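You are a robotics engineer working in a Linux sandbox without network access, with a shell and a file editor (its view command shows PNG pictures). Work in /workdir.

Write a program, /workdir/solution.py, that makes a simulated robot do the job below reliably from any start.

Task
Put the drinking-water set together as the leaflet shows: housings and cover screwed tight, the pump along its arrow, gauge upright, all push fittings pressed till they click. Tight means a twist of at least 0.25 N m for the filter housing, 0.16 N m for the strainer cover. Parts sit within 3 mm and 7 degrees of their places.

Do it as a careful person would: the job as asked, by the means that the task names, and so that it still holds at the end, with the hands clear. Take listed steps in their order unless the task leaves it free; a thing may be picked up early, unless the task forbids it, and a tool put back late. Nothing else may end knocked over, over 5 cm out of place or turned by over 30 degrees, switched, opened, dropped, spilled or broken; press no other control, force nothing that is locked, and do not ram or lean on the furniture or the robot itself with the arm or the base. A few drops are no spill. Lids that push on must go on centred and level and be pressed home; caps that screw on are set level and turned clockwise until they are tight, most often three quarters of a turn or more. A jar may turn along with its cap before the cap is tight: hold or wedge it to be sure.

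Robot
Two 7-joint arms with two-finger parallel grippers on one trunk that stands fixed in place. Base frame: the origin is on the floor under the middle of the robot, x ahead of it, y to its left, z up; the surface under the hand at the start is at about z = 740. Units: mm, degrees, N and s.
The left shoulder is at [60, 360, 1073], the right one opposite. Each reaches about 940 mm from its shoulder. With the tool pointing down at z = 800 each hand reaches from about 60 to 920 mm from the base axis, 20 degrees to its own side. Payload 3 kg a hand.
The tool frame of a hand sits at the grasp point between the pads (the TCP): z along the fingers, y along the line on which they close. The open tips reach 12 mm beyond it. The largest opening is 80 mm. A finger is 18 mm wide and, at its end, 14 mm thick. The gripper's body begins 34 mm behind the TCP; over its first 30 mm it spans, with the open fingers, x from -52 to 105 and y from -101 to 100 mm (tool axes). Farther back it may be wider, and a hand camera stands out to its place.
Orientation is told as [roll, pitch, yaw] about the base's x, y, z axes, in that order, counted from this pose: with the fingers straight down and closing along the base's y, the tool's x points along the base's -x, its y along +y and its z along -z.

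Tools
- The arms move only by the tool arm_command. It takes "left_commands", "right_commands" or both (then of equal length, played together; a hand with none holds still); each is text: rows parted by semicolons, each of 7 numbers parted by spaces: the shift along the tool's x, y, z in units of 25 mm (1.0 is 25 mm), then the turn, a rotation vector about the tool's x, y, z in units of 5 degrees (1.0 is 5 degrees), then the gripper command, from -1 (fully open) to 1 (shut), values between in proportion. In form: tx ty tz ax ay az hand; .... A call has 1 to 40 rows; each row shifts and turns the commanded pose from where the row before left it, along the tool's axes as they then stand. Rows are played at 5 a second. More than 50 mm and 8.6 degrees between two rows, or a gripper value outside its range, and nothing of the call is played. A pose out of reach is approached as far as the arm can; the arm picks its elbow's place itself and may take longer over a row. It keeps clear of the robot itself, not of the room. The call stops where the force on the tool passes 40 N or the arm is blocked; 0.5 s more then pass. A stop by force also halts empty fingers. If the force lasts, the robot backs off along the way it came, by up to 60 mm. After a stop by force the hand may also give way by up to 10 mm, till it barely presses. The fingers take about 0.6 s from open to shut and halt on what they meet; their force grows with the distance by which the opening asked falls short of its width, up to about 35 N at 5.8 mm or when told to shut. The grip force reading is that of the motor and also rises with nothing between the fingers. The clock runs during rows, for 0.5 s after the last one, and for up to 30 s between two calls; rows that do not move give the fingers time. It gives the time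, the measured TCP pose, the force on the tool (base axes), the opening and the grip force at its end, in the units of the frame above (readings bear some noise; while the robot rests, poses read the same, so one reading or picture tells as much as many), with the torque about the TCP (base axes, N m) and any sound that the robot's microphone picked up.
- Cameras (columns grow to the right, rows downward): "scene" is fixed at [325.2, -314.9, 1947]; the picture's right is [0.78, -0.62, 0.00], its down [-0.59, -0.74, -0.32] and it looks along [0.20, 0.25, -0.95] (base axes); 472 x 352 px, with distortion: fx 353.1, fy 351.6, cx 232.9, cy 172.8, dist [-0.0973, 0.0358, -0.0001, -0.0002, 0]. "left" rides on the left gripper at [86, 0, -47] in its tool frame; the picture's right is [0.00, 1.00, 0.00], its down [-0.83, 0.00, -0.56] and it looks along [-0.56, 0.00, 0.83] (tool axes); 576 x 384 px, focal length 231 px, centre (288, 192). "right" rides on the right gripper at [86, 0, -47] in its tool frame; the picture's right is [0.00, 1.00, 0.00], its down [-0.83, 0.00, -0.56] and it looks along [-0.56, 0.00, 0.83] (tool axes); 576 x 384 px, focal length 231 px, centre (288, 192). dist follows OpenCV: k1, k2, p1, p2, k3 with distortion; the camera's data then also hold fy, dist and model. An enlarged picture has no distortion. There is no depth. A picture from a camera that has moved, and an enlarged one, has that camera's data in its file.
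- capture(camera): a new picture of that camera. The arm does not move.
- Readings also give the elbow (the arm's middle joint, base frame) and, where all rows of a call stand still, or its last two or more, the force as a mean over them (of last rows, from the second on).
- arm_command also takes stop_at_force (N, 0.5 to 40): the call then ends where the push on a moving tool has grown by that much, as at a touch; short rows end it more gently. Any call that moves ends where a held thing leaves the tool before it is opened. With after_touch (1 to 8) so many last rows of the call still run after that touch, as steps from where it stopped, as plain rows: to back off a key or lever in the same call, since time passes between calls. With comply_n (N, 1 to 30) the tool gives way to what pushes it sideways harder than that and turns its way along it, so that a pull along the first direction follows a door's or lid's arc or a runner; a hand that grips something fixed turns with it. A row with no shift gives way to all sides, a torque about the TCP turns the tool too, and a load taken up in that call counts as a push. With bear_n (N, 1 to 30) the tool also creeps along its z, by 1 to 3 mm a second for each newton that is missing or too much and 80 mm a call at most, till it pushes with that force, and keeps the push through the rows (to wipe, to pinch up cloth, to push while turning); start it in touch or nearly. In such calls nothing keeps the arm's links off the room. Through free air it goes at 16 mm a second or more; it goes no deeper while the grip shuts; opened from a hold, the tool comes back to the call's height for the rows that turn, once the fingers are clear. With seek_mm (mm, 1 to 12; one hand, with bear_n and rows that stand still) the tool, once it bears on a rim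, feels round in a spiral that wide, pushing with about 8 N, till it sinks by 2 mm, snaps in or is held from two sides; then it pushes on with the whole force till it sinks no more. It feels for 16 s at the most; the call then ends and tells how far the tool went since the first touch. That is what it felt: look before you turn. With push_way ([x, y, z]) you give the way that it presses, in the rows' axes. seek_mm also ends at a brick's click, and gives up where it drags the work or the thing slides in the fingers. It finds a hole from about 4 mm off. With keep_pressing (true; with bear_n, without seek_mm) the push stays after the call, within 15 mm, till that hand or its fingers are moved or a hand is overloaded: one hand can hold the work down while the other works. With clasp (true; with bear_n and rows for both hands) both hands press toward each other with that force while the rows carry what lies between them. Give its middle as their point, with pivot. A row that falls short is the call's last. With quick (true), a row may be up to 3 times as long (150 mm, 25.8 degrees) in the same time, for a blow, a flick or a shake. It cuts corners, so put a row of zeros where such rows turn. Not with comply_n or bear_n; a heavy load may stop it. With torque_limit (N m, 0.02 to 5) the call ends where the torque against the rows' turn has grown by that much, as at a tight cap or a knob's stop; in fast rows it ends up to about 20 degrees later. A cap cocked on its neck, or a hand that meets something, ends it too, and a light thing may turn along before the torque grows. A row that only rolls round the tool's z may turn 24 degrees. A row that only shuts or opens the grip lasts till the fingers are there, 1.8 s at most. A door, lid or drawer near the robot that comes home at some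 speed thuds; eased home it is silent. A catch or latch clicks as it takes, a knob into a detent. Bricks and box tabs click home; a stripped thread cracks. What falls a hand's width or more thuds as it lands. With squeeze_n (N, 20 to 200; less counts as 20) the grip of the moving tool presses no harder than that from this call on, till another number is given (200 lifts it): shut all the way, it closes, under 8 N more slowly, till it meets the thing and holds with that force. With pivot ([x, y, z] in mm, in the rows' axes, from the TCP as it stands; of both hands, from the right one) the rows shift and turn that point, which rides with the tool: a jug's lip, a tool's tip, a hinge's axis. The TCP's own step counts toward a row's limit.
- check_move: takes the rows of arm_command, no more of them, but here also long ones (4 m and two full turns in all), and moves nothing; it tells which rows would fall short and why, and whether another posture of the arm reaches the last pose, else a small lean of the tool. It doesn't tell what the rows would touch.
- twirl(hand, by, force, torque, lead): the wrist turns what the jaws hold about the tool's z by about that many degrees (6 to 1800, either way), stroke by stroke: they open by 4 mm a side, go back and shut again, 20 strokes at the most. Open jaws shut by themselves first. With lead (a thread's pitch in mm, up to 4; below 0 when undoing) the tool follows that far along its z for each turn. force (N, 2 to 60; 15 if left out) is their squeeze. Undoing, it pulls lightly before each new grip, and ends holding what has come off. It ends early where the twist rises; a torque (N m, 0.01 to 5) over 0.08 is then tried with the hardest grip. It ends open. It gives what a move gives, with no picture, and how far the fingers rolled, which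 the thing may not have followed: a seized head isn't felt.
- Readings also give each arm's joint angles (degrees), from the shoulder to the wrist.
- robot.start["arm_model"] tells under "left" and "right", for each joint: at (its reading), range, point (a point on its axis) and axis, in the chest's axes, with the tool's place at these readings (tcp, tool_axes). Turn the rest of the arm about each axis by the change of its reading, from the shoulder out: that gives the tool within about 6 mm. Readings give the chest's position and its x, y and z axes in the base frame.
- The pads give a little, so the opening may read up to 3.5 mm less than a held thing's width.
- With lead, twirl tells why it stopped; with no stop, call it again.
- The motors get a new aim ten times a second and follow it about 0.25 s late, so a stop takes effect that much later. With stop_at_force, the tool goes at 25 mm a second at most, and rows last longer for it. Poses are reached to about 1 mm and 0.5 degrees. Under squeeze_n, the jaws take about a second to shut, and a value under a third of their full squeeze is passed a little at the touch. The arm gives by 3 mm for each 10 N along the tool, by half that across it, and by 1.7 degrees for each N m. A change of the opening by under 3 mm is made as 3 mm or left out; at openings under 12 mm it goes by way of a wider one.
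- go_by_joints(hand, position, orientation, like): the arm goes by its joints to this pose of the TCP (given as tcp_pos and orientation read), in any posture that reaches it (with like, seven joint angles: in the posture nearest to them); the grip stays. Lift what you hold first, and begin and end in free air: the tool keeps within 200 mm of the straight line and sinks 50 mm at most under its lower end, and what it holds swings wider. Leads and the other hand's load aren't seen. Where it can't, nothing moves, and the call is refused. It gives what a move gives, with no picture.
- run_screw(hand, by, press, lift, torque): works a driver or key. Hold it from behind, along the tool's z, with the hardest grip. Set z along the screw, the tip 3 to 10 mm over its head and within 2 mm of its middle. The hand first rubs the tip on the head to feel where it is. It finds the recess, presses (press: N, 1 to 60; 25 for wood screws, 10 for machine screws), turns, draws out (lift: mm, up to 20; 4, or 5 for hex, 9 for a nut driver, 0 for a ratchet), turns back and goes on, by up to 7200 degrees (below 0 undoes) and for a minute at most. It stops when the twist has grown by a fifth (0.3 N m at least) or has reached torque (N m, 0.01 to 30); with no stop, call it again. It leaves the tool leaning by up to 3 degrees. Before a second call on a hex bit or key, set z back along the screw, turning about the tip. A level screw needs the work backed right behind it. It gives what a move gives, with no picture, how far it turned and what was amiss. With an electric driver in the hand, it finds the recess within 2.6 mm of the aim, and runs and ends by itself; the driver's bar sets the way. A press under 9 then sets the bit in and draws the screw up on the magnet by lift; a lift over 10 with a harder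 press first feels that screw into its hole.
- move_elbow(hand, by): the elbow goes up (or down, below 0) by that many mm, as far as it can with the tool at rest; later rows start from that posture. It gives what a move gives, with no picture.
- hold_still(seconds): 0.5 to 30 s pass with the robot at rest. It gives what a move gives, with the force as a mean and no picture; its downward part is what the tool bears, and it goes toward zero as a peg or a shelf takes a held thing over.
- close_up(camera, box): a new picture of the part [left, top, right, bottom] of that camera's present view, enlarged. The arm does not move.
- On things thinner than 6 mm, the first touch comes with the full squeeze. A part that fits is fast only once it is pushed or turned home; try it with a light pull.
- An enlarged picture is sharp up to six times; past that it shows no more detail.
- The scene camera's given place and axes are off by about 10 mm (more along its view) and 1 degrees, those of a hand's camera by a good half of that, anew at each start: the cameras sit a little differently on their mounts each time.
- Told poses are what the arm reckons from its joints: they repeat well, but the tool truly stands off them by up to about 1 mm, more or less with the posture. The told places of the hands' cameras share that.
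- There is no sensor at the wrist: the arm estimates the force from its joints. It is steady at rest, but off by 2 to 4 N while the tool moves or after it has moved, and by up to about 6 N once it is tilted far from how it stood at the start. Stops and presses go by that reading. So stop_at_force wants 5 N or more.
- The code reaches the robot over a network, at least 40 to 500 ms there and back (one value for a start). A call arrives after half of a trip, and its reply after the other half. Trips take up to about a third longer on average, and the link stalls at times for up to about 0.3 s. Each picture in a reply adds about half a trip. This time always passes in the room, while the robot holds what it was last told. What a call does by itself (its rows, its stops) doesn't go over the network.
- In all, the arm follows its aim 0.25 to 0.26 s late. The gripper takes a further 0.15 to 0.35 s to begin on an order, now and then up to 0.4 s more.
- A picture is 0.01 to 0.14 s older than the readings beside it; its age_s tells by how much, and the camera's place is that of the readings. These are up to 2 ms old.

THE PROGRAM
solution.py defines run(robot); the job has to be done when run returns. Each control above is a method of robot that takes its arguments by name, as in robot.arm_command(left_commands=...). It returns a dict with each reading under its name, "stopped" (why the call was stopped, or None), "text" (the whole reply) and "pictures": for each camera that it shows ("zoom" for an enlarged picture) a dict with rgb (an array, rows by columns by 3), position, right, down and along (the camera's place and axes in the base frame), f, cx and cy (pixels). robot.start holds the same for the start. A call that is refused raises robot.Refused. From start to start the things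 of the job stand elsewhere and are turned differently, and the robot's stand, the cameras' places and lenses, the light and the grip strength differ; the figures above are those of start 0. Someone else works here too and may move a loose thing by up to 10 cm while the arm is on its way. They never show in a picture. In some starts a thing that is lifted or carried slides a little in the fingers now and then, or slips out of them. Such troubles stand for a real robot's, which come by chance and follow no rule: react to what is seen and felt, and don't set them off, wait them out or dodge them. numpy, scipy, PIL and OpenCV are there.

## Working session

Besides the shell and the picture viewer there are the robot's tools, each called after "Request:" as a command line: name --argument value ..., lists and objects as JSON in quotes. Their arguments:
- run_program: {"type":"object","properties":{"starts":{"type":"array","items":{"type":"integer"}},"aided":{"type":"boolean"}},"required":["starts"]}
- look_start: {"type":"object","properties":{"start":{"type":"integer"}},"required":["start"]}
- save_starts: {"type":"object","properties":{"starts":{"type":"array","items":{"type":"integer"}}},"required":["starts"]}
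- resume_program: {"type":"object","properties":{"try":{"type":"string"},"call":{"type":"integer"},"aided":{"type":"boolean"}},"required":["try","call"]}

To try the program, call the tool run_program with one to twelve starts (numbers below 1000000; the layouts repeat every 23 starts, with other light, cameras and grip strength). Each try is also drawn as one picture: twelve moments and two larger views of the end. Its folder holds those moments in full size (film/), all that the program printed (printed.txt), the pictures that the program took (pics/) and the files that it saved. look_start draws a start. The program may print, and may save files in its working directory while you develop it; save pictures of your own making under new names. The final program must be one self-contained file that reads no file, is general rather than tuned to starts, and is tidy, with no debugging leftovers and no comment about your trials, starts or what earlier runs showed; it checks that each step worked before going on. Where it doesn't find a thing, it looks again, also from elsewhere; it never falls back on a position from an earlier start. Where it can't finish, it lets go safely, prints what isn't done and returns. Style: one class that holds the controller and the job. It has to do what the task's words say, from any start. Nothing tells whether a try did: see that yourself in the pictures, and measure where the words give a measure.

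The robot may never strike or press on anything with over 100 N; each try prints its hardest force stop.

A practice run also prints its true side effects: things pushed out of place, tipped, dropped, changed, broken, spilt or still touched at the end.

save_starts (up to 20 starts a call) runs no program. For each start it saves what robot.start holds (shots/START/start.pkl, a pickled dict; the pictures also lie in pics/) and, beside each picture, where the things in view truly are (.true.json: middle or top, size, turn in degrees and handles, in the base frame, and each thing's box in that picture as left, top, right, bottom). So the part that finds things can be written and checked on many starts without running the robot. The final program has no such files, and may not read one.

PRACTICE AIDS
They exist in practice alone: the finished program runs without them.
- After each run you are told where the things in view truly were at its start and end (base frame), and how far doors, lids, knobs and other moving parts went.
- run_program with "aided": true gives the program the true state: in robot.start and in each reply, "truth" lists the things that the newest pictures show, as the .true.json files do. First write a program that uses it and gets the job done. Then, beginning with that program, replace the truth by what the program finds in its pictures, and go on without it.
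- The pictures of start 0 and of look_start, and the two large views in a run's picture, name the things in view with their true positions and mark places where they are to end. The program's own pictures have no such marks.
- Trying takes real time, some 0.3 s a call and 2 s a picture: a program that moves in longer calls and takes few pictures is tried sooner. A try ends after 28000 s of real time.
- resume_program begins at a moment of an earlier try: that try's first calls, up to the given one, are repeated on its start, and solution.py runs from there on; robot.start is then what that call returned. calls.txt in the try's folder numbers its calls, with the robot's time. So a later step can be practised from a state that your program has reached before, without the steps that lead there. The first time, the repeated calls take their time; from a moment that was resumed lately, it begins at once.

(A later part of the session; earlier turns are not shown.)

View /tmp/m.png

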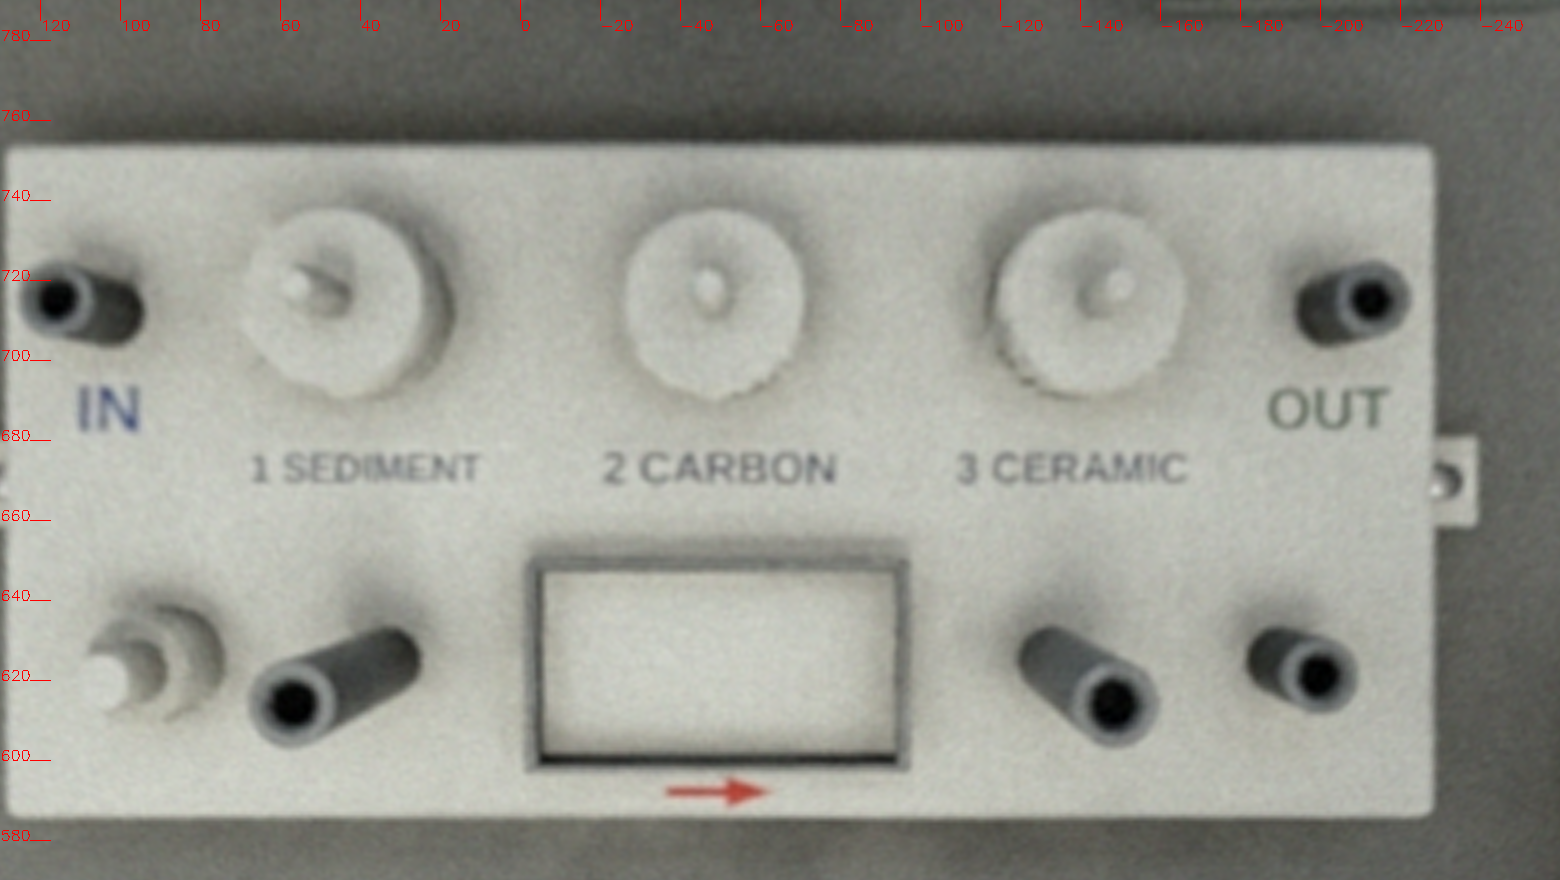

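```bash
cd /workdir; mkdir -p src; cat > src/00_head.py <<'EOF'
"""Puts the drinking-water set together as its leaflet shows.

Parts are found and measured by fitting their shapes to the hand cameras' pictures. A small planner
picks grasps, and regrasps on the table, that the arms reach without touching anything else.
Units are mm, degrees and N; poses are 4 x 4 matrices in the base frame.
"""
from types import SimpleNamespace as Record

import cv2
import numpy as np
from scipy.spatial.transform import Rotation

EOF
cat > src/10_geom.py <<'EOF'
# ---------------------------------------------------------------- poses

X, Y, Z = np.eye(3)
DOWN = np.diag([-1.0, 1.0, -1.0])


def turn(vector):
    """Rotation matrix (or matrices) of a rotation vector in degrees."""
    return Rotation.from_rotvec(np.radians(vector)).as_matrix()


def turn_of(matrix):
    return np.degrees(Rotation.from_matrix(matrix).as_rotvec())


def pose(place=(0, 0, 0), axes=np.eye(3)):
    place, axes = np.asarray(place, float), np.asarray(axes, float)
    result = np.zeros(np.broadcast_shapes(place.shape[:-1], axes.shape[:-2]) + (4, 4))
    result[..., :3, :3], result[..., :3, 3], result[..., 3, 3] = axes, place, 1
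    return result


def inverse(frame):
    axes = np.swapaxes(frame[..., :3, :3], -1, -2)
    return pose(-(axes @ frame[..., :3, 3:])[..., 0], axes)


def carry(frame, points):
    """Points of a frame (or of each of many frames) in the frame's parent."""
    points = np.asarray(points, float)
    place = frame[..., :3, 3] if points.ndim == 1 else frame[..., None, :3, 3]
    return points @ np.swapaxes(frame[..., :3, :3], -1, -2) + place


def shifted(frame, by):
    return pose(frame[..., :3, 3] + by, frame[..., :3, :3])


def nudge(step):
    """The small motion [shift, turn]."""
    return pose(step[:3], turn(step[3:6]))


def norm(vectors):
    return np.linalg.norm(vectors, axis=-1)


def unit(vectors):
    return vectors / np.maximum(norm(vectors), 1e-9)[..., None]


def angle_between(a, b):
    return np.degrees(np.arccos(np.clip(np.sum(unit(a) * unit(b), -1), -1, 1)))


def heading(vector):
    return np.degrees(np.arctan2(vector[..., 1], vector[..., 0]))


def wrap(angle):
    return (angle + 180) % 360 - 180


# ---------------------------------------------------------------- shapes

def rod(colour, radius, start, end, at=(0, 0), axis=2, taper=None, rims=(0, 1)):
    """A cylinder along a main axis; with taper, the radius at its end, a cone."""
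    radii = radius, radius if taper is None else taper
    centre = np.insert(np.array(at, float), axis, (start + end) / 2)
    half = np.insert(np.full(2, float(max(radii))), axis, (end - start) / 2)
    return Record(colour=colour, centre=centre, half=half, axis=axis, radii=radii, rims=rims)


def block(colour, xs, ys, zs):
    low, high = np.array([xs, ys, zs], float).T
    return Record(colour=colour, centre=(low + high) / 2, half=(high - low) / 2, axis=None)


def circle(radius, centre, axis=2, count=24):
    angles = np.linspace(0, 2 * np.pi, count, endpoint=False)
    return np.insert(radius * np.c_[np.cos(angles), np.sin(angles)], axis, 0, axis=1) + centre


def spot(colour, radius, centre, facing=1):
    """A round mark or hole on a level face."""
    return Record(colour=colour, corners=circle(radius, centre), facing=facing, round=True)


def patch(colour, corners, height):
    """A flat mark on an upper face."""
    corners = np.array([(x, y, height) for x, y in corners], float)
    return Record(colour=colour, corners=corners, facing=1, round=False)


def along_line(a, b, spacing):
    count = max(2, int(round(norm(b - a) / spacing)))
    return a + (np.arange(count)[:, None] + 0.5) / count * (b - a), np.tile(unit(b - a), (count, 1))


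def along_circle(corners, spacing):
    centre = corners.mean(0)
    u, v = corners[0] - centre, corners[len(corners) // 4] - centre
    angles = np.linspace(0, 2 * np.pi, max(10, int(round(2 * np.pi * norm(u) / spacing))), endpoint=False)[:, None]
    return centre + np.cos(angles) * u + np.sin(angles) * v, unit(np.cos(angles) * v - np.sin(angles) * u)


def rim(solid, end):
    offset = np.eye(3)[solid.axis] * solid.half * (2 * end - 1)
    return circle(solid.radii[end], solid.centre + offset, solid.axis)


def corners_of(solid):
    if solid.axis is None:
        return solid.centre + solid.half * (np.indices((2, 2, 2)).reshape(3, -1).T * 2 - 1)
    return np.vstack([rim(solid, 0), rim(solid, 1)])


def shape(solids, marks=(), spacing=2.0, clear=False):
    """A rigid thing of solids and flat marks, with points and tangents along its fixed edges."""
    edges = []
    for solid in solids:
        if solid.axis is None:
            corners = corners_of(solid)
            edges += [along_line(corners[i], corners[i | bit], spacing)
                      for i in range(8) for bit in (1, 2, 4) if not i & bit]
        else:
            edges += [along_circle(rim(solid, end), spacing) for end in solid.rims]
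    for mark in marks:
        if mark.round:
            edges.append(along_circle(mark.corners, spacing))
        else:
            edges += [along_line(a, b, spacing) for a, b in zip(mark.corners, np.roll(mark.corners, 1, 0))]
    hull = np.vstack([corners_of(solid) for solid in solids])
    low, high = hull.min(0), hull.max(0)
    return Record(solids=solids, marks=marks, spacing=spacing, clear=clear, hull=hull,
                  middle=(low + high) / 2, reach=norm(hull - (low + high) / 2).max(),
                  points=np.vstack([e[0] for e in edges]), tangents=np.vstack([e[1] for e in edges]))


def hidden(solids, points, eye, shrink=0.3):
    """Which points have one of the solids between themselves and the eye."""
    result = np.zeros(len(points), bool)
    ray = eye - points + 1e-7
    for solid in solids:
        start, half = points - solid.centre, np.maximum(solid.half - shrink, 0.05)
        a, b = (-half - start) / ray, (half - start) / ray
        enter, leave = np.minimum(a, b).max(1), np.maximum(a, b).min(1)
        if solid.axis is not None:
            across = [i for i in range(3) if i != solid.axis]
            s, d = start[:, across], ray[:, across]
            square = (d * d).sum(1)
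            nearest = -(s * d).sum(1) / square
            room = (min(solid.radii) - shrink) ** 2 - ((s + nearest[:, None] * d) ** 2).sum(1)
            span = np.sign(room) * np.sqrt(np.abs(room) / square)
            enter, leave = np.maximum(enter, nearest - span), np.minimum(leave, nearest + span)
        result |= np.maximum(enter, 0) < np.minimum(leave, 1)
    return result


def outline(model, eye):
    """Points and tangents of a shape's edges and of its round solids' flanks as seen from the eye."""
    points, tangents = [model.points], [model.tangents]
    for solid in model.solids:
        if solid.axis is None or solid.half[solid.axis] < 0.9:
            continue
        axis = np.eye(3)[solid.axis]
        toward = (eye - solid.centre) * (1 - axis)
        cosine = np.mean(solid.radii) / max(norm(toward), 1e-6)
        if cosine < 0.9:
            for side in (-1, 1):
                out = cosine * unit(toward) + side * np.sqrt(1 - cosine ** 2) * np.cross(axis, unit(toward))
                line = along_line(solid.centre - axis * solid.half + solid.radii[0] * out,
                                  solid.centre + axis * solid.half + solid.radii[1] * out, model.spacing)
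                points.append(line[0])
                tangents.append(line[1])
    return np.vstack(points), np.vstack(tangents)


def distance_to(solids, points):
    """Signed distance of points from the nearest of the solids."""
    result = np.full(points.shape[:-1], np.inf)
    for solid in solids:
        offset = np.abs(points - solid.centre)
        if solid.axis is None:
            excess = offset - solid.half
        else:
            u, v = (i for i in range(3) if i != solid.axis)
            excess = np.stack([np.hypot(offset[..., u], offset[..., v]) - max(solid.radii),
                               offset[..., solid.axis] - solid.half[solid.axis]], -1)
        result = np.minimum(result, norm(np.maximum(excess, 0)) + np.minimum(excess.max(-1), 0))
    return result


EOF
cat > src/30_fit.py <<'EOF'
# ---------------------------------------------------------------- fitting shapes to edges

TONES = np.array([[0.30, 0.59, 0.11], [0.9, -0.75, -0.15], [-0.3, -0.6, 0.9]], np.float32)


def make_view(picture, mount):
    """A picture with its camera's pose, corrected by the mount's error."""
    axes = np.array([picture["right"], picture["down"], picture["along"]]).T
    told = pose(picture["position"], Rotation.from_matrix(axes).as_matrix())
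    rgb = np.asarray(picture["rgb"], np.float32)
    return Record(told=told, camera=told @ mount, f=picture["f"], centre=np.array([picture["cx"], picture["cy"]]) - 0.5,
                  rgb=rgb, tones=cv2.GaussianBlur(rgb @ TONES.T, (0, 0), 0.7), blockers=[])


def pixels(view, points, camera=None):
    camera = view.camera if camera is None else camera
    local = (points - camera[:3, 3]) @ camera[:3, :3]
    return view.centre + view.f * local[..., :2] / np.maximum(local[..., 2:], 1)


def on_level(view, spots, height):
    """Where the rays through pixels meet a level."""
    spots = (np.asarray(spots, float) - view.centre) / view.f
    rays = np.concatenate([spots, np.ones_like(spots[..., :1])], -1) @ view.camera[:3, :3].T
    eye = view.camera[:3, 3]
    return eye + rays * (height - eye[2]) / np.minimum(rays[..., 2:], -1e-3)


def in_picture(view, spots, border=3):
    return np.all((spots > border) & (spots < np.array(view.rgb.shape[1::-1]) - 1 - border), -1)


def blocked(view, points):
    """Which points lie behind one of the view's blockers (solids and their pose)."""
    result = np.zeros(len(points), bool)
    for solids, frame in view.blockers:
        back = inverse(frame)
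        result |= hidden(solids, carry(back, points), carry(back, view.camera[:3, 3]))
    return result


def seen_edges(view, model, frame):
    """The visible edge points of a shape at a pose, with their pixels and normals in the picture."""
    eye = carry(inverse(frame), view.camera[:3, 3])
    points, tangents = outline(model, eye)
    spots = pixels(view, carry(frame, points))
    along = pixels(view, carry(frame, points + 0.1 * tangents)) - spots
    scale = view.f / norm(points - eye)
    keep = in_picture(view, spots) & (norm(along) > 0.03 * scale)
    if not model.clear:
        keep[keep] = ~hidden(model.solids, points[keep], eye)
    keep[keep] = ~blocked(view, carry(frame, points[keep]))
    return Record(points=points[keep], spots=spots[keep], normals=unit(along[keep])[:, ::-1] * (1, -1),
                  scale=view.f / norm(model.middle - eye), keep=keep)


def find_steps(view, edges, span, contrast):
    """For each edge point the offsets (mm) and weights of the clearest colour steps along its normal."""
    stride = max(0.5, span * edges.scale / 40)
    offsets = np.arange(-span * edges.scale - 3 * stride - 2, span * edges.scale + 3 * stride + 2, stride)
    line = edges.spots[:, None] + offsets[:, None] * edges.normals[:, None]
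    profile = 0
    for side in (-2, -1, 0, 1, 2):
        grid = (line + side * max(0.7, stride) * edges.normals[:, None, ::-1] * (1, -1)).astype(np.float32)
        profile = profile + cv2.remap(view.tones, grid, None, cv2.INTER_LINEAR, borderMode=cv2.BORDER_REPLICATE) / 5
    gap = max(1, int(round(1 / stride)))
    slope = norm(profile[:, 2 * gap:] - profile[:, :-2 * gap])
    before, here, after = slope[:, :-2], slope[:, 1:-1], slope[:, 2:]
    peaks = np.where((here > before) & (here >= after), here, 0)
    fine = 0.5 * (before - after) / np.minimum(before - 2 * here + after, -1e-6)
    places = (offsets[gap + 1:-gap - 1] + stride * np.clip(fine, -1, 1)) / edges.scale
    best = np.argsort(-peaks, 1)[:, :5]
    strength = np.take_along_axis(peaks, best, 1)
    return np.take_along_axis(places, best, 1), strength ** 2 / (strength ** 2 + contrast ** 2)


def agreement(places, weights, offsets, width):
    return weights * np.exp(-0.5 * ((places - offsets[..., None]) / width) ** 2)


def fit_edges(views, model, arrange, spread, spans=(6, 3, 1.5), contrast=12.0, guesses=300):
    """Finds the parameters at which a shape's edges lie on colour steps in all views.

    arrange(parameters, view) gives the shape's pose and the camera's; the parameters are expected
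    within their spread of zero. Returns them, their uncertainty and the share of edges that agree.
    """
    spread = np.asarray(spread, float)
    values, random = np.zeros(len(spread)), np.random.default_rng(0)
    result = Record(values=values, doubt=np.diag(spread ** 2), score=0.0, count=0)
    for stage, span in enumerate(spans):
        rates, places, weights, floor = [], [], [], []
        for view in views:
            frame, camera = arrange(values, view)
            edges = seen_edges(Record(**{**vars(view), "camera": camera}), model, frame)
            if len(edges.points) < 4:
                continue
            columns = []
            for step in np.diag(spread):
                frame, camera = arrange(values + 1e-3 * step, view)
                moved = pixels(view, carry(frame, edges.points), camera) - edges.spots
                columns.append((moved * edges.normals).sum(1) / edges.scale * 1e3)
            found = find_steps(view, edges, span, contrast)
            rates.append(np.array(columns).T)
            places.append(found[0])
            weights.append(found[1])
            floor.append(np.full(len(edges.points), 0.5 / edges.scale))
        if not rates:
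            return result
        rates, places, weights, floor = (np.concatenate(x) for x in (rates, places, weights, floor))
        so_far, change = values / spread, np.zeros(len(spread))
        if stage == 0 and guesses:
            trials = random.normal(size=(guesses, len(spread))) * random.uniform(0, 1.3, (guesses, 1))
            some = slice(None, None, max(1, len(rates) // 400))
            marks = agreement(places[some], weights[some], trials @ rates[some].T, span / 5).max(2).mean(1)
            change = trials[np.argmax(marks - 0.004 * (trials ** 2).sum(1))]
        for width in np.geomspace(span / 4, span / 8, 8):
            width = np.hypot(width, floor)
            likely = agreement(places, weights, rates @ change, width[:, None])
            share = likely / (likely.sum(1, keepdims=True) + 0.25)
            trust = 0.15 / width ** 2
            matrix = rates.T @ (rates * (trust * share.sum(1))[:, None]) + np.eye(len(spread))
            change = np.linalg.solve(matrix, rates.T @ (trust * (share * places).sum(1)) - so_far)
        values = values + change * spread
        score = agreement(places, weights, rates @ change, np.hypot(0.3, floor)[:, None]).max(1).mean()
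        result = Record(values=values, doubt=np.linalg.inv(matrix) * np.outer(spread, spread), score=score, count=len(rates))
    return result


def fit_pose(views, model, frame, spread, axes=None, pivot=None, **options):
    """Fits a shape's pose near a guess; spread is for shifts and turns along the axes, about the pivot."""
    spread = np.maximum(np.asarray(spread, float), 1e-3)
    about = pose(carry(frame, model.middle) if pivot is None else pivot, np.eye(3) if axes is None else axes)
    local = inverse(about) @ frame
    result = fit_edges(views, model, lambda values, view: (about @ nudge(values) @ local, view.camera), spread, **options)
    result.frame = about @ nudge(result.values) @ local
    return result


EOF
cat > dev/lib.py <<'EOF'
import glob,json,os,sys,time,pickle
_src=''.join(open(f).read() for f in sorted(glob.glob('/workdir/src/*.py')))
open('/tmp/_built.py','w').write(_src)
exec(compile(_src,'/tmp/_built.py','exec'))
np.set_printoptions(precision=2,suppress=True,linewidth=200)
def load(f):
    d=json.load(open(f[:-4]+'.json')); d={k:np.array(v) if isinstance(v,list) else v for k,v in d.items()}
    d['rgb']=cv2.imread(f)[:,:,::-1].copy(); return d
def overlay(view,items,scale=1,gain=1.0):
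    im=cv2.resize(np.clip(view.rgb[:,:,::-1]*gain,0,255).astype('u1'),None,fx=scale,fy=scale,interpolation=cv2.INTER_CUBIC)
    for m,fr in items:
        e=seen_edges(view,m,fr)
        for s in e.spots: cv2.circle(im,tuple((((s+.5)*scale-.5)*8).round().astype(int).tolist()),6,(0,255,255),-1,cv2.LINE_AA,3)
    return im
def mont(ims,cols,out='/tmp/m.png',scale=1.0):
    ims=[cv2.imread(i) if isinstance(i,str) else i for i in ims]
    h,w=ims[0].shape[:2]
    ims=[cv2.resize(i,(int(w*scale),int(h*scale)),interpolation=cv2.INTER_AREA if scale<1 else cv2.INTER_CUBIC) for i in ims]
    while len(ims)%cols: ims.append(ims[0]*0)
    cv2.imwrite(out,np.vstack([np.hstack(ims[i:i+cols]) for i in range(0,len(ims),cols)]))
def fit_dims(views,build,dims,frame,spread,viewspread=(.5,.5,.5,.1,.1,.1),spans=(4,3,2,1.5,1.2,1),sd=1.5,contrast=12,mountspread=None,fixed=()):
    """dev: fit dimensions, pose, per-view errors"""
    names=[k for k in dims if k not in fixed]; dims=dict(dims); d0=dict(dims); n=len(names)
    groups={}
    gi=[groups.setdefault(tuple(v.told[:3,3].round(-1)),len(groups)) for v in views]
    G=len(groups); x=np.zeros(n+12+6*G)
    sp=np.r_[[sd]*n,np.maximum(spread,1e-3),mountspread or [1e-3]*6,list(viewspread)*G]
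    base=[v.camera.copy() for v in views]
    def cam(x,i): return base[i]@nudge(x[n+6:n+12])@nudge(x[n+12+6*gi[i]:n+18+6*gi[i]])
    def fr(x): return shifted(pose(frame[:3,3],turn(x[n+3:n+6])@frame[:3,:3]),x[n:n+3])
    def mk(x): return build(Record(**{**d0,**{k:d0[k]+x[j] for j,k in enumerate(names)}}))
    for span in spans:
        m=mk(x); ms=[]
        for j in range(n):
            y=x.copy(); y[j]+=1e-4; ms.append(mk(y))
        R=[];Pl=[];W=[];F=[]
        for i,v in enumerate(views):
            v.camera=cam(x,i); f=fr(x); e=seen_edges(v,m,f)
            if len(e.points)<4: continue
            J=np.zeros((len(e.points),len(x))); eye=carry(inverse(f),v.camera[:3,3])
            for j in range(n):
                p=outline(ms[j],eye)[0]
                if len(p)==len(e.keep): J[:,j]=((pixels(v,carry(f,p[e.keep]))-e.spots)*e.normals).sum(1)/e.scale*1e4
            for j in list(range(n,n+12))+list(range(n+12+6*gi[i],n+18+6*gi[i])):
                y=x.copy(); y[j]+=1e-4
                J[:,j]=((pixels(v,carry(fr(y),e.points),cam(y,i))-e.spots)*e.normals).sum(1)/e.scale*1e4
            a,b=find_steps(v,e,span,contrast); R.append(J*sp);Pl.append(a);W.append(b);F.append(np.full(len(a),.5/e.scale))
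        R,Pl,W,F=(np.concatenate(q) for q in (R,Pl,W,F)); ch=np.zeros(len(x))
        for w in np.geomspace(span/3,span/6,8):
            w=np.hypot(w,F); l=agreement(Pl,W,R@ch,w[:,None]); s=l/(l.sum(1,keepdims=True)+.25); t=.3/w**2
            M=R.T@(R*(t*s.sum(1))[:,None])+np.eye(len(x)); ch=np.linalg.solve(M,R.T@(t*(s*Pl).sum(1))-x/sp)
        x=x+ch*sp
    for i,v in enumerate(views): v.camera=cam(x,i)
    sdv=np.sqrt(np.diag(np.linalg.inv(M)))*sp
    print(', '.join('%s=%.2f(%.2f)'%(k,d0[k]+x[j],sdv[j]) for j,k in enumerate(names)))
    print('pose',fr(x)[:3,3],turn_of(fr(x)[:3,:3]),'mount',x[n+6:n+12],'view rms',x[n+12:].reshape(-1,6).std(0),'score',l.max(1).mean())
    return mk(x),fr(x)
EOF
cat > /tmp/p.py <<'EOF'
import sys; sys.path.insert(0,'/workdir/dev')
from lib import *
mount=nudge(np.array([0.947,7.897,12.188,-0.176,0.364,0.543]))
fs=['runs/006_start0/pics/%03d_right.png'%i for i in (6,10,15,20,23,27)]+['runs/008_start0/pics/%03d_zoom.png'%i for i in (19,20,21,27,28,29,35,36,37)]+['runs/008_start0/pics/%03d_right.png'%i for i in (18,26,34)]
V=[make_view(load(f),mount) for f in fs]
def build(d):
    s=[block('w',(-d.W,d.W),(-d.L,d.L),(-22,0))]; m=[]
    for y in (d.hy,0,-d.hy):
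        s+=[rod('w',d.hr,0,d.hh,(d.bx,y)),rod('w',d.nr,d.hh,d.nh-3,(d.bx,y),rims=()),rod('w',d.nr,d.nh-3,d.nh,(d.bx,y),taper=d.nt,rims=(1,))]
    for x,y,h in ((d.bx,d.iy,d.sh),(d.bx,-d.iy,d.sh),(d.fx,d.ty,d.th),(d.fx,-d.ty,d.th),(d.fx,-d.gy,d.gh)):
        s.append(rod('g',d.sr,0,h,(x,y))); m.append(spot('k',d.si,(x,y,h)))
    s+=[rod('w',d.cr,0,d.ch,(d.fx,d.cy)),rod('w',d.mr,d.ch,d.mh-3,(d.fx,d.cy),rims=()),rod('w',d.mr,d.mh-3,d.mh,(d.fx,d.cy),taper=d.mt,rims=(1,))]
    for k in (-1,1):
        s+=[block('g',sorted((d.fx+k*d.tw,d.fx+k*d.two)),(-d.tlo,d.tlo),(0,d.tz)),block('g',(d.fx-d.tw,d.fx+d.tw),sorted((k*d.tl,k*d.tlo)),(0,d.tz))]
    return shape(s,m,3.0)
dims=dict(W=85,L=180,hy=90,hr=22,hh=18,bx=42,nr=5,nh=36,nt=3,iy=152,sh=22,fx=-45,ty=84,th=50,gy=142,gh=22,sr=8.5,si=5,cr=14,ch=14,cy=138,mr=8,mh=26,mt=6,tw=23,two=25.5,tl=44,tlo=46.5,tz=8)
m,fr=fit_dims(V,build,dims,pose((669,-49,762)),[3,3,3,.01,.01,1],mountspread=[1,1,1,.2,.2,.2],spans=(6,5,4,3,3,2,2,1.5,1.5))
mont([overlay(v,[(m,fr)]) for v in V[6:15]],3)
EOF
python3 /tmp/p.py
```

```text
W=84.80(0.23), L=180.23(0.48), hy=88.70(0.23), hr=20.88(0.06), hh=21.03(0.08), bx=42.17(0.12), nr=5.04(0.05), nh=39.23(0.13), nt=3.06(0.05), iy=153.29(0.40), sh=20.23(0.10), fx=-45.56(0.12), ty=83.75(0.22), th=50.35(0.16), gy=141.20(0.37), gh=20.13(0.12), sr=8.76(0.03), si=4.72(0.04), cr=13.88(0.07), ch=12.65(0.15), cy=138.33(0.37), mr=7.99(0.10), mh=26.98(0.17), mt=6.21(0.12), tw=24.20(0.07), two=24.65(0.07), tl=44.43(0.12), tlo=47.14(0.13), tz=8.62(0.07)
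pose [670.32 -49.93 763.13] [ 0.    0.   -0.01] mount [-0.54 -0.01 -1.5  -0.02 -0.01 -0.01] view rms [0.16 0.24 0.28 0.05 0.04 0.04] score 0.5500922480516395
```

View /tmp/m.png

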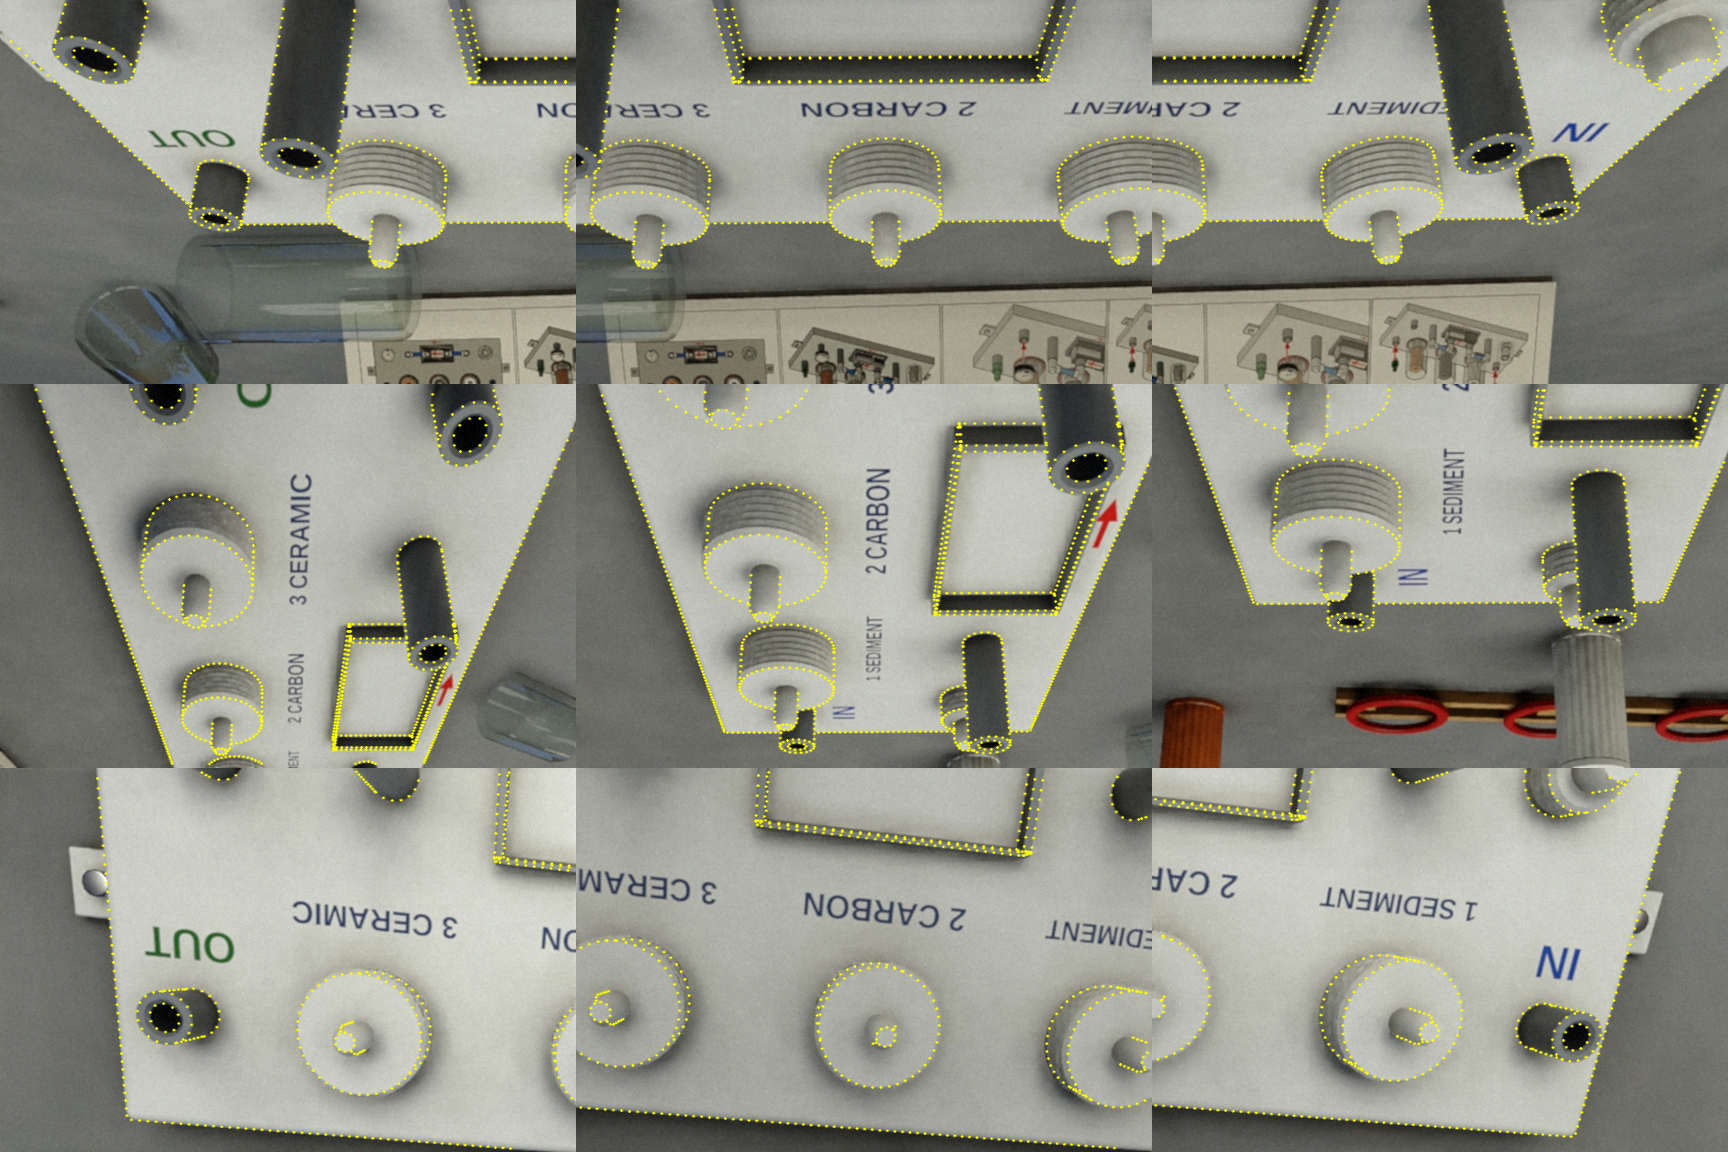

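```bash
cd /workdir; cat > /tmp/p2.py <<'EOF'
import sys; sys.path.insert(0,'/workdir/dev')
from lib import *
mr=nudge(np.array([0.947,7.897,12.188,-0.176,0.364,0.543]))@nudge(np.array([-.5,0,-1.2,0,0,0])); ml=nudge(np.array([3.842,-0.973,4.715,0.023,-0.631,-0.249]))
Zs=sorted(glob.glob('runs/006_start0/pics/*_zoom.png'))
def views(k): return [make_view(load(f),mr if k<6 else ml) for f in Zs[3*k:3*k+3]]
out=[]
def go(k,build,dims,frame,spread,**kw):
    V=views(k); m,fr=fit_dims(V,build,dims,frame,spread,**kw); out.extend(overlay(v,[(m,fr)],gain=1.5 if k in(0,8) else 1) for v in V)
def pump(d):
    s=[block('k',(-22,22),(-43,43),(0,d.b)),block('k',(-d.hw,d.hw),(d.h0,d.h1),(d.b,d.hz)),rod('g',d.mr,d.m0,d.h0,(0,d.mz),axis=1),block('k',(-d.tw,d.tw),(-d.tl,d.tl),(d.t0,d.t1))]
    s+=[rod('g',d.pr,d.t1,50,(0,k*d.py)) for k in (-1,1)]
    m=[spot('k',d.pi,(0,k*d.py,50)) for k in (-1,1)]+[patch('w',[(-d.lw,-d.ll),(d.lw,-d.ll),(d.lw,d.ll),(-d.lw,d.ll)],d.t1),
       patch('r',[(0,-d.a0),(d.aw,-d.a1),(d.as_,-d.a1),(d.as_,d.a0),(-d.as_,d.a0),(-d.as_,-d.a1),(-d.aw,-d.a1)],d.t1)]
    return shape(s,m,1.5)
go(0,pump,dict(b=4,hw=19,h0=10,h1=40,hz=32,mr=14,m0=-40,mz=18,tw=13,tl=39,t0=32,t1=36,pr=8.7,py=28,pi=4.8,lw=9.5,ll=18,a0=15,aw=8,a1=2,as_=2.7),pose((715,-421,740),turn(Z*(-146+90))),[2,2,1,.01,.01,2],contrast=8)
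def link(d):
    s=[rod('b',d.br,-d.b1,d.b1,(0,d.bz),axis=1,rims=())]
    for k in (-1,1):
        at=(0,k*d.y)
        s+=[rod('w',d.st,0,d.sz,at,taper=d.sr),rod('w',d.sr,d.sz,d.z0,at,rims=(1,)),rod('w',d.r,d.z0,d.z1,at),rod('w',d.r,d.z1,39,at,taper=d.rt,rims=(1,)),rod('w',d.ar,*sorted((k*d.b1,k*d.y)),(0,d.bz),axis=1,rims=(0,) if k>0 else (1,))]
    return shape(s,[],1.5)
go(1,link,dict(br=5,b1=13,bz=31,y=28,st=3,sz=3,sr=4.5,z0=14,r=7.5,z1=37,rt=5.5,ar=7.5),pose((449,-337,748),turn(Z*12)@turn(Y*-90))@pose((0,0,-19.5)),[2,2,1,1,1,2])
def tail(d):
    s=[rod('w',d.st,0,d.sz,taper=d.sr),rod('w',d.sr,d.sz,d.z0,rims=(1,)),rod('b',d.r,d.z0,d.z1),rod('b',d.nr,d.z1,d.b0,rims=(0,))]
    st=(47-d.b0)/3
    s+=[rod('b',d.r0,d.b0+i*st,d.b0+i*st+st,taper=d.r1) for i in range(3)]
    return shape(s,[],1.2)
go(2,tail,dict(st=3,sz=3,sr=4.5,z0=14,r=9,z1=28,nr=4.5,b0=32,r0=6,r1=4.8),pose((456,-80,749),turn(Z*(45-90))@turn(Y*90))@pose((0,0,-23.5)),[2,2,1,4,4,3])
def gauge(d):
    s=[rod('w',4.5,0,14),rod('k',d.r,d.z0,d.z1-1.5),rod('k',d.r,d.z1-1.5,d.z1,taper=d.rt,rims=(1,))]
    return shape(s,[spot('w',d.fr,(0,0,d.z1)),spot('k',d.hub,(0,0,d.z1)),patch('b',[(d.l0,-d.lw),(d.l1,-d.lw),(d.l1,d.lw),(d.l0,d.lw)],d.z1)],1.2)
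go(3,gauge,dict(r=20,z0=22,z1=40,rt=19,fr=18,hub=2.2,l0=-16,l1=-10.5,lw=5.3),pose((516,-239,740),turn(Z*137)),[2,2,.3,.01,.01,3])
def cup(d): return shape([rod('c',d.r,0,d.h-d.c),rod('c',d.r,d.h-d.c,d.h,taper=d.rt,rims=(1,)),rod('c',d.ri,0,d.hi)],[],1.5,clear=True)
go(4,cup,dict(r=20,h=56,c=3,rt=17,ri=16,hi=52),pose((528,-16,760),turn(Z*(-29+180))@turn(Y*90))@pose((0,0,-28)),[2,2,1,.5,.5,2],contrast=5)
go(9,cup,dict(r=28,h=105,c=3,rt=25,ri=24,hi=100),pose((466,149,768),turn(Z*(35+180))@turn(Y*90))@pose((0,0,-52.5)),[2,2,1,.5,.5,2],contrast=5)
mont(out[:9],3); mont(out[9:],3,'/tmp/m2.png'); out=[]
go(6,lambda d:shape([rod('r',d.r,0,d.h)],[spot('t',d.ri,(0,0,d.h))],2),dict(r=28.7,ri=23,h=5),pose((612,319,748)),[2,2,.5,.01,.01,.01])
go(7,lambda d:shape([rod('r',d.r,0,70)],[spot('t',d.ri,(0,0,70))],2),dict(r=17,ri=5.6),pose((604,225,740)),[2,2,1,.01,.01,.01])
go(8,lambda d:shape([rod('r',d.r,0,34)],[spot('t',d.ri,(0,0,34))],2),dict(r=11.5,ri=8.6),pose((583,463,740)),[2,2,1,.01,.01,.01])
EOF
python3 /tmp/p2.py
```

```text
b=0.05(0.16), hw=17.68(0.05), h0=10.18(0.10), h1=42.17(0.11), hz=29.07(0.13), mr=13.22(0.04), m0=-40.50(0.10), mz=18.32(0.14), tw=11.13(0.03), tl=40.25(0.08), t0=27.76(0.15), t1=34.98(0.07), pr=9.15(0.02), py=28.45(0.04), pi=4.95(0.04), lw=9.33(0.04), ll=17.49(0.07), a0=15.58(0.14), aw=8.16(0.13), a1=1.79(0.10), as_=2.48(0.05)
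pose [ 715.38 -420.72  738.44] [  0.    0.  -56.3] mount [ 0. -0. -0. -0. -0. -0.] view rms [0.29 0.28 0.16 0.07 0.11 0.03] score 0.5797464477840122
br=5.05(0.04), b1=13.40(0.06), bz=29.94(0.05), y=27.61(0.07), st=3.62(0.12), sz=1.79(0.12), sr=4.67(0.04), z0=14.05(0.07), r=8.02(0.04), z1=36.66(0.09), rt=5.48(0.06), ar=7.56(0.04)
pose [ 468.23 -333.09  748.56] [  9.75 -89.3    9.76] mount [-0. -0.  0.  0.  0.  0.] view rms [0.16 0.27 0.17 0.01 0.01 0.01] score 0.5897420663097175
st=3.29(0.11), sz=2.23(0.13), sr=4.65(0.04), z0=14.08(0.08), r=8.86(0.04), z1=28.03(0.06), nr=4.41(0.11), b0=32.28(0.07), r0=5.53(0.05), r1=4.43(0.06)
pose [439.33 -63.04 749.5 ] [ 35.55  84.6  -35.32] mount [-0. -0.  0.  0. -0.  0.] view rms [0.1  0.28 0.17 0.02 0.02 0.01] score 0.5518767317727339
r=19.21(0.05), z0=22.67(0.21), z1=39.12(0.19), rt=17.13(0.04), fr=17.13(0.04), hub=1.99(0.07), l0=-16.93(0.09), l1=-10.26(0.08), lw=4.78(0.07)
pose [ 515.9  -238.76  740.16] [ -0.    -0.   136.97] mount [ 0. -0. -0.  0.  0.  0.] view rms [0.21 0.3  0.1  0.05 0.02 0.  ] score 0.8245609840695041
r=20.18(0.07), h=56.52(0.19), c=2.43(0.06), rt=16.09(0.10), ri=15.04(0.06), hi=51.42(0.17)
pose [553.05 -29.68 759.95] [-111.09   28.61  111.11] mount [-0. -0. -0.  0. -0.  0.] view rms [0.09 0.03 0.07 0.02 0.02 0.02] score 0.40863600830831237
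r=27.31(0.08), h=104.92(0.30), c=2.06(0.05), rt=24.05(0.09), ri=22.91(0.07), hi=99.87(0.29)
pose [510.44 179.34 768.03] [ 107.49   33.63 -107.47] mount [ 0. -0. -0.  0.  0. -0.] view rms [0.25 0.31 0.31 0.05 0.   0.04] score 0.4931984893748338
r=29.02(0.08), ri=22.76(0.06), h=2.88(0.11)
pose [612.2  319.32 748.46] [-0. -0.  0.] mount [-0. -0. -0.  0. -0. -0.] view rms [0.16 0.26 0.19 0.05 0.02 0.01] score 0.8869458075458243
r=17.03(0.05), ri=5.56(0.06)
pose [604.78 225.14 738.92] [-0. -0.  0.] mount [-0. -0. -0.  0. -0. -0.] view rms [0.3  0.14 0.26 0.08 0.02 0.02] score 0.7209274245924271
r=11.37(0.04), ri=8.80(0.05)
pose [583.17 462.89 739.92] [-0. -0.  0.] mount [-0.  0. -0.  0. -0. -0.] view rms [0.07 0.07 0.16 0.02 0.01 0.  ] score 0.5879733210741821
```

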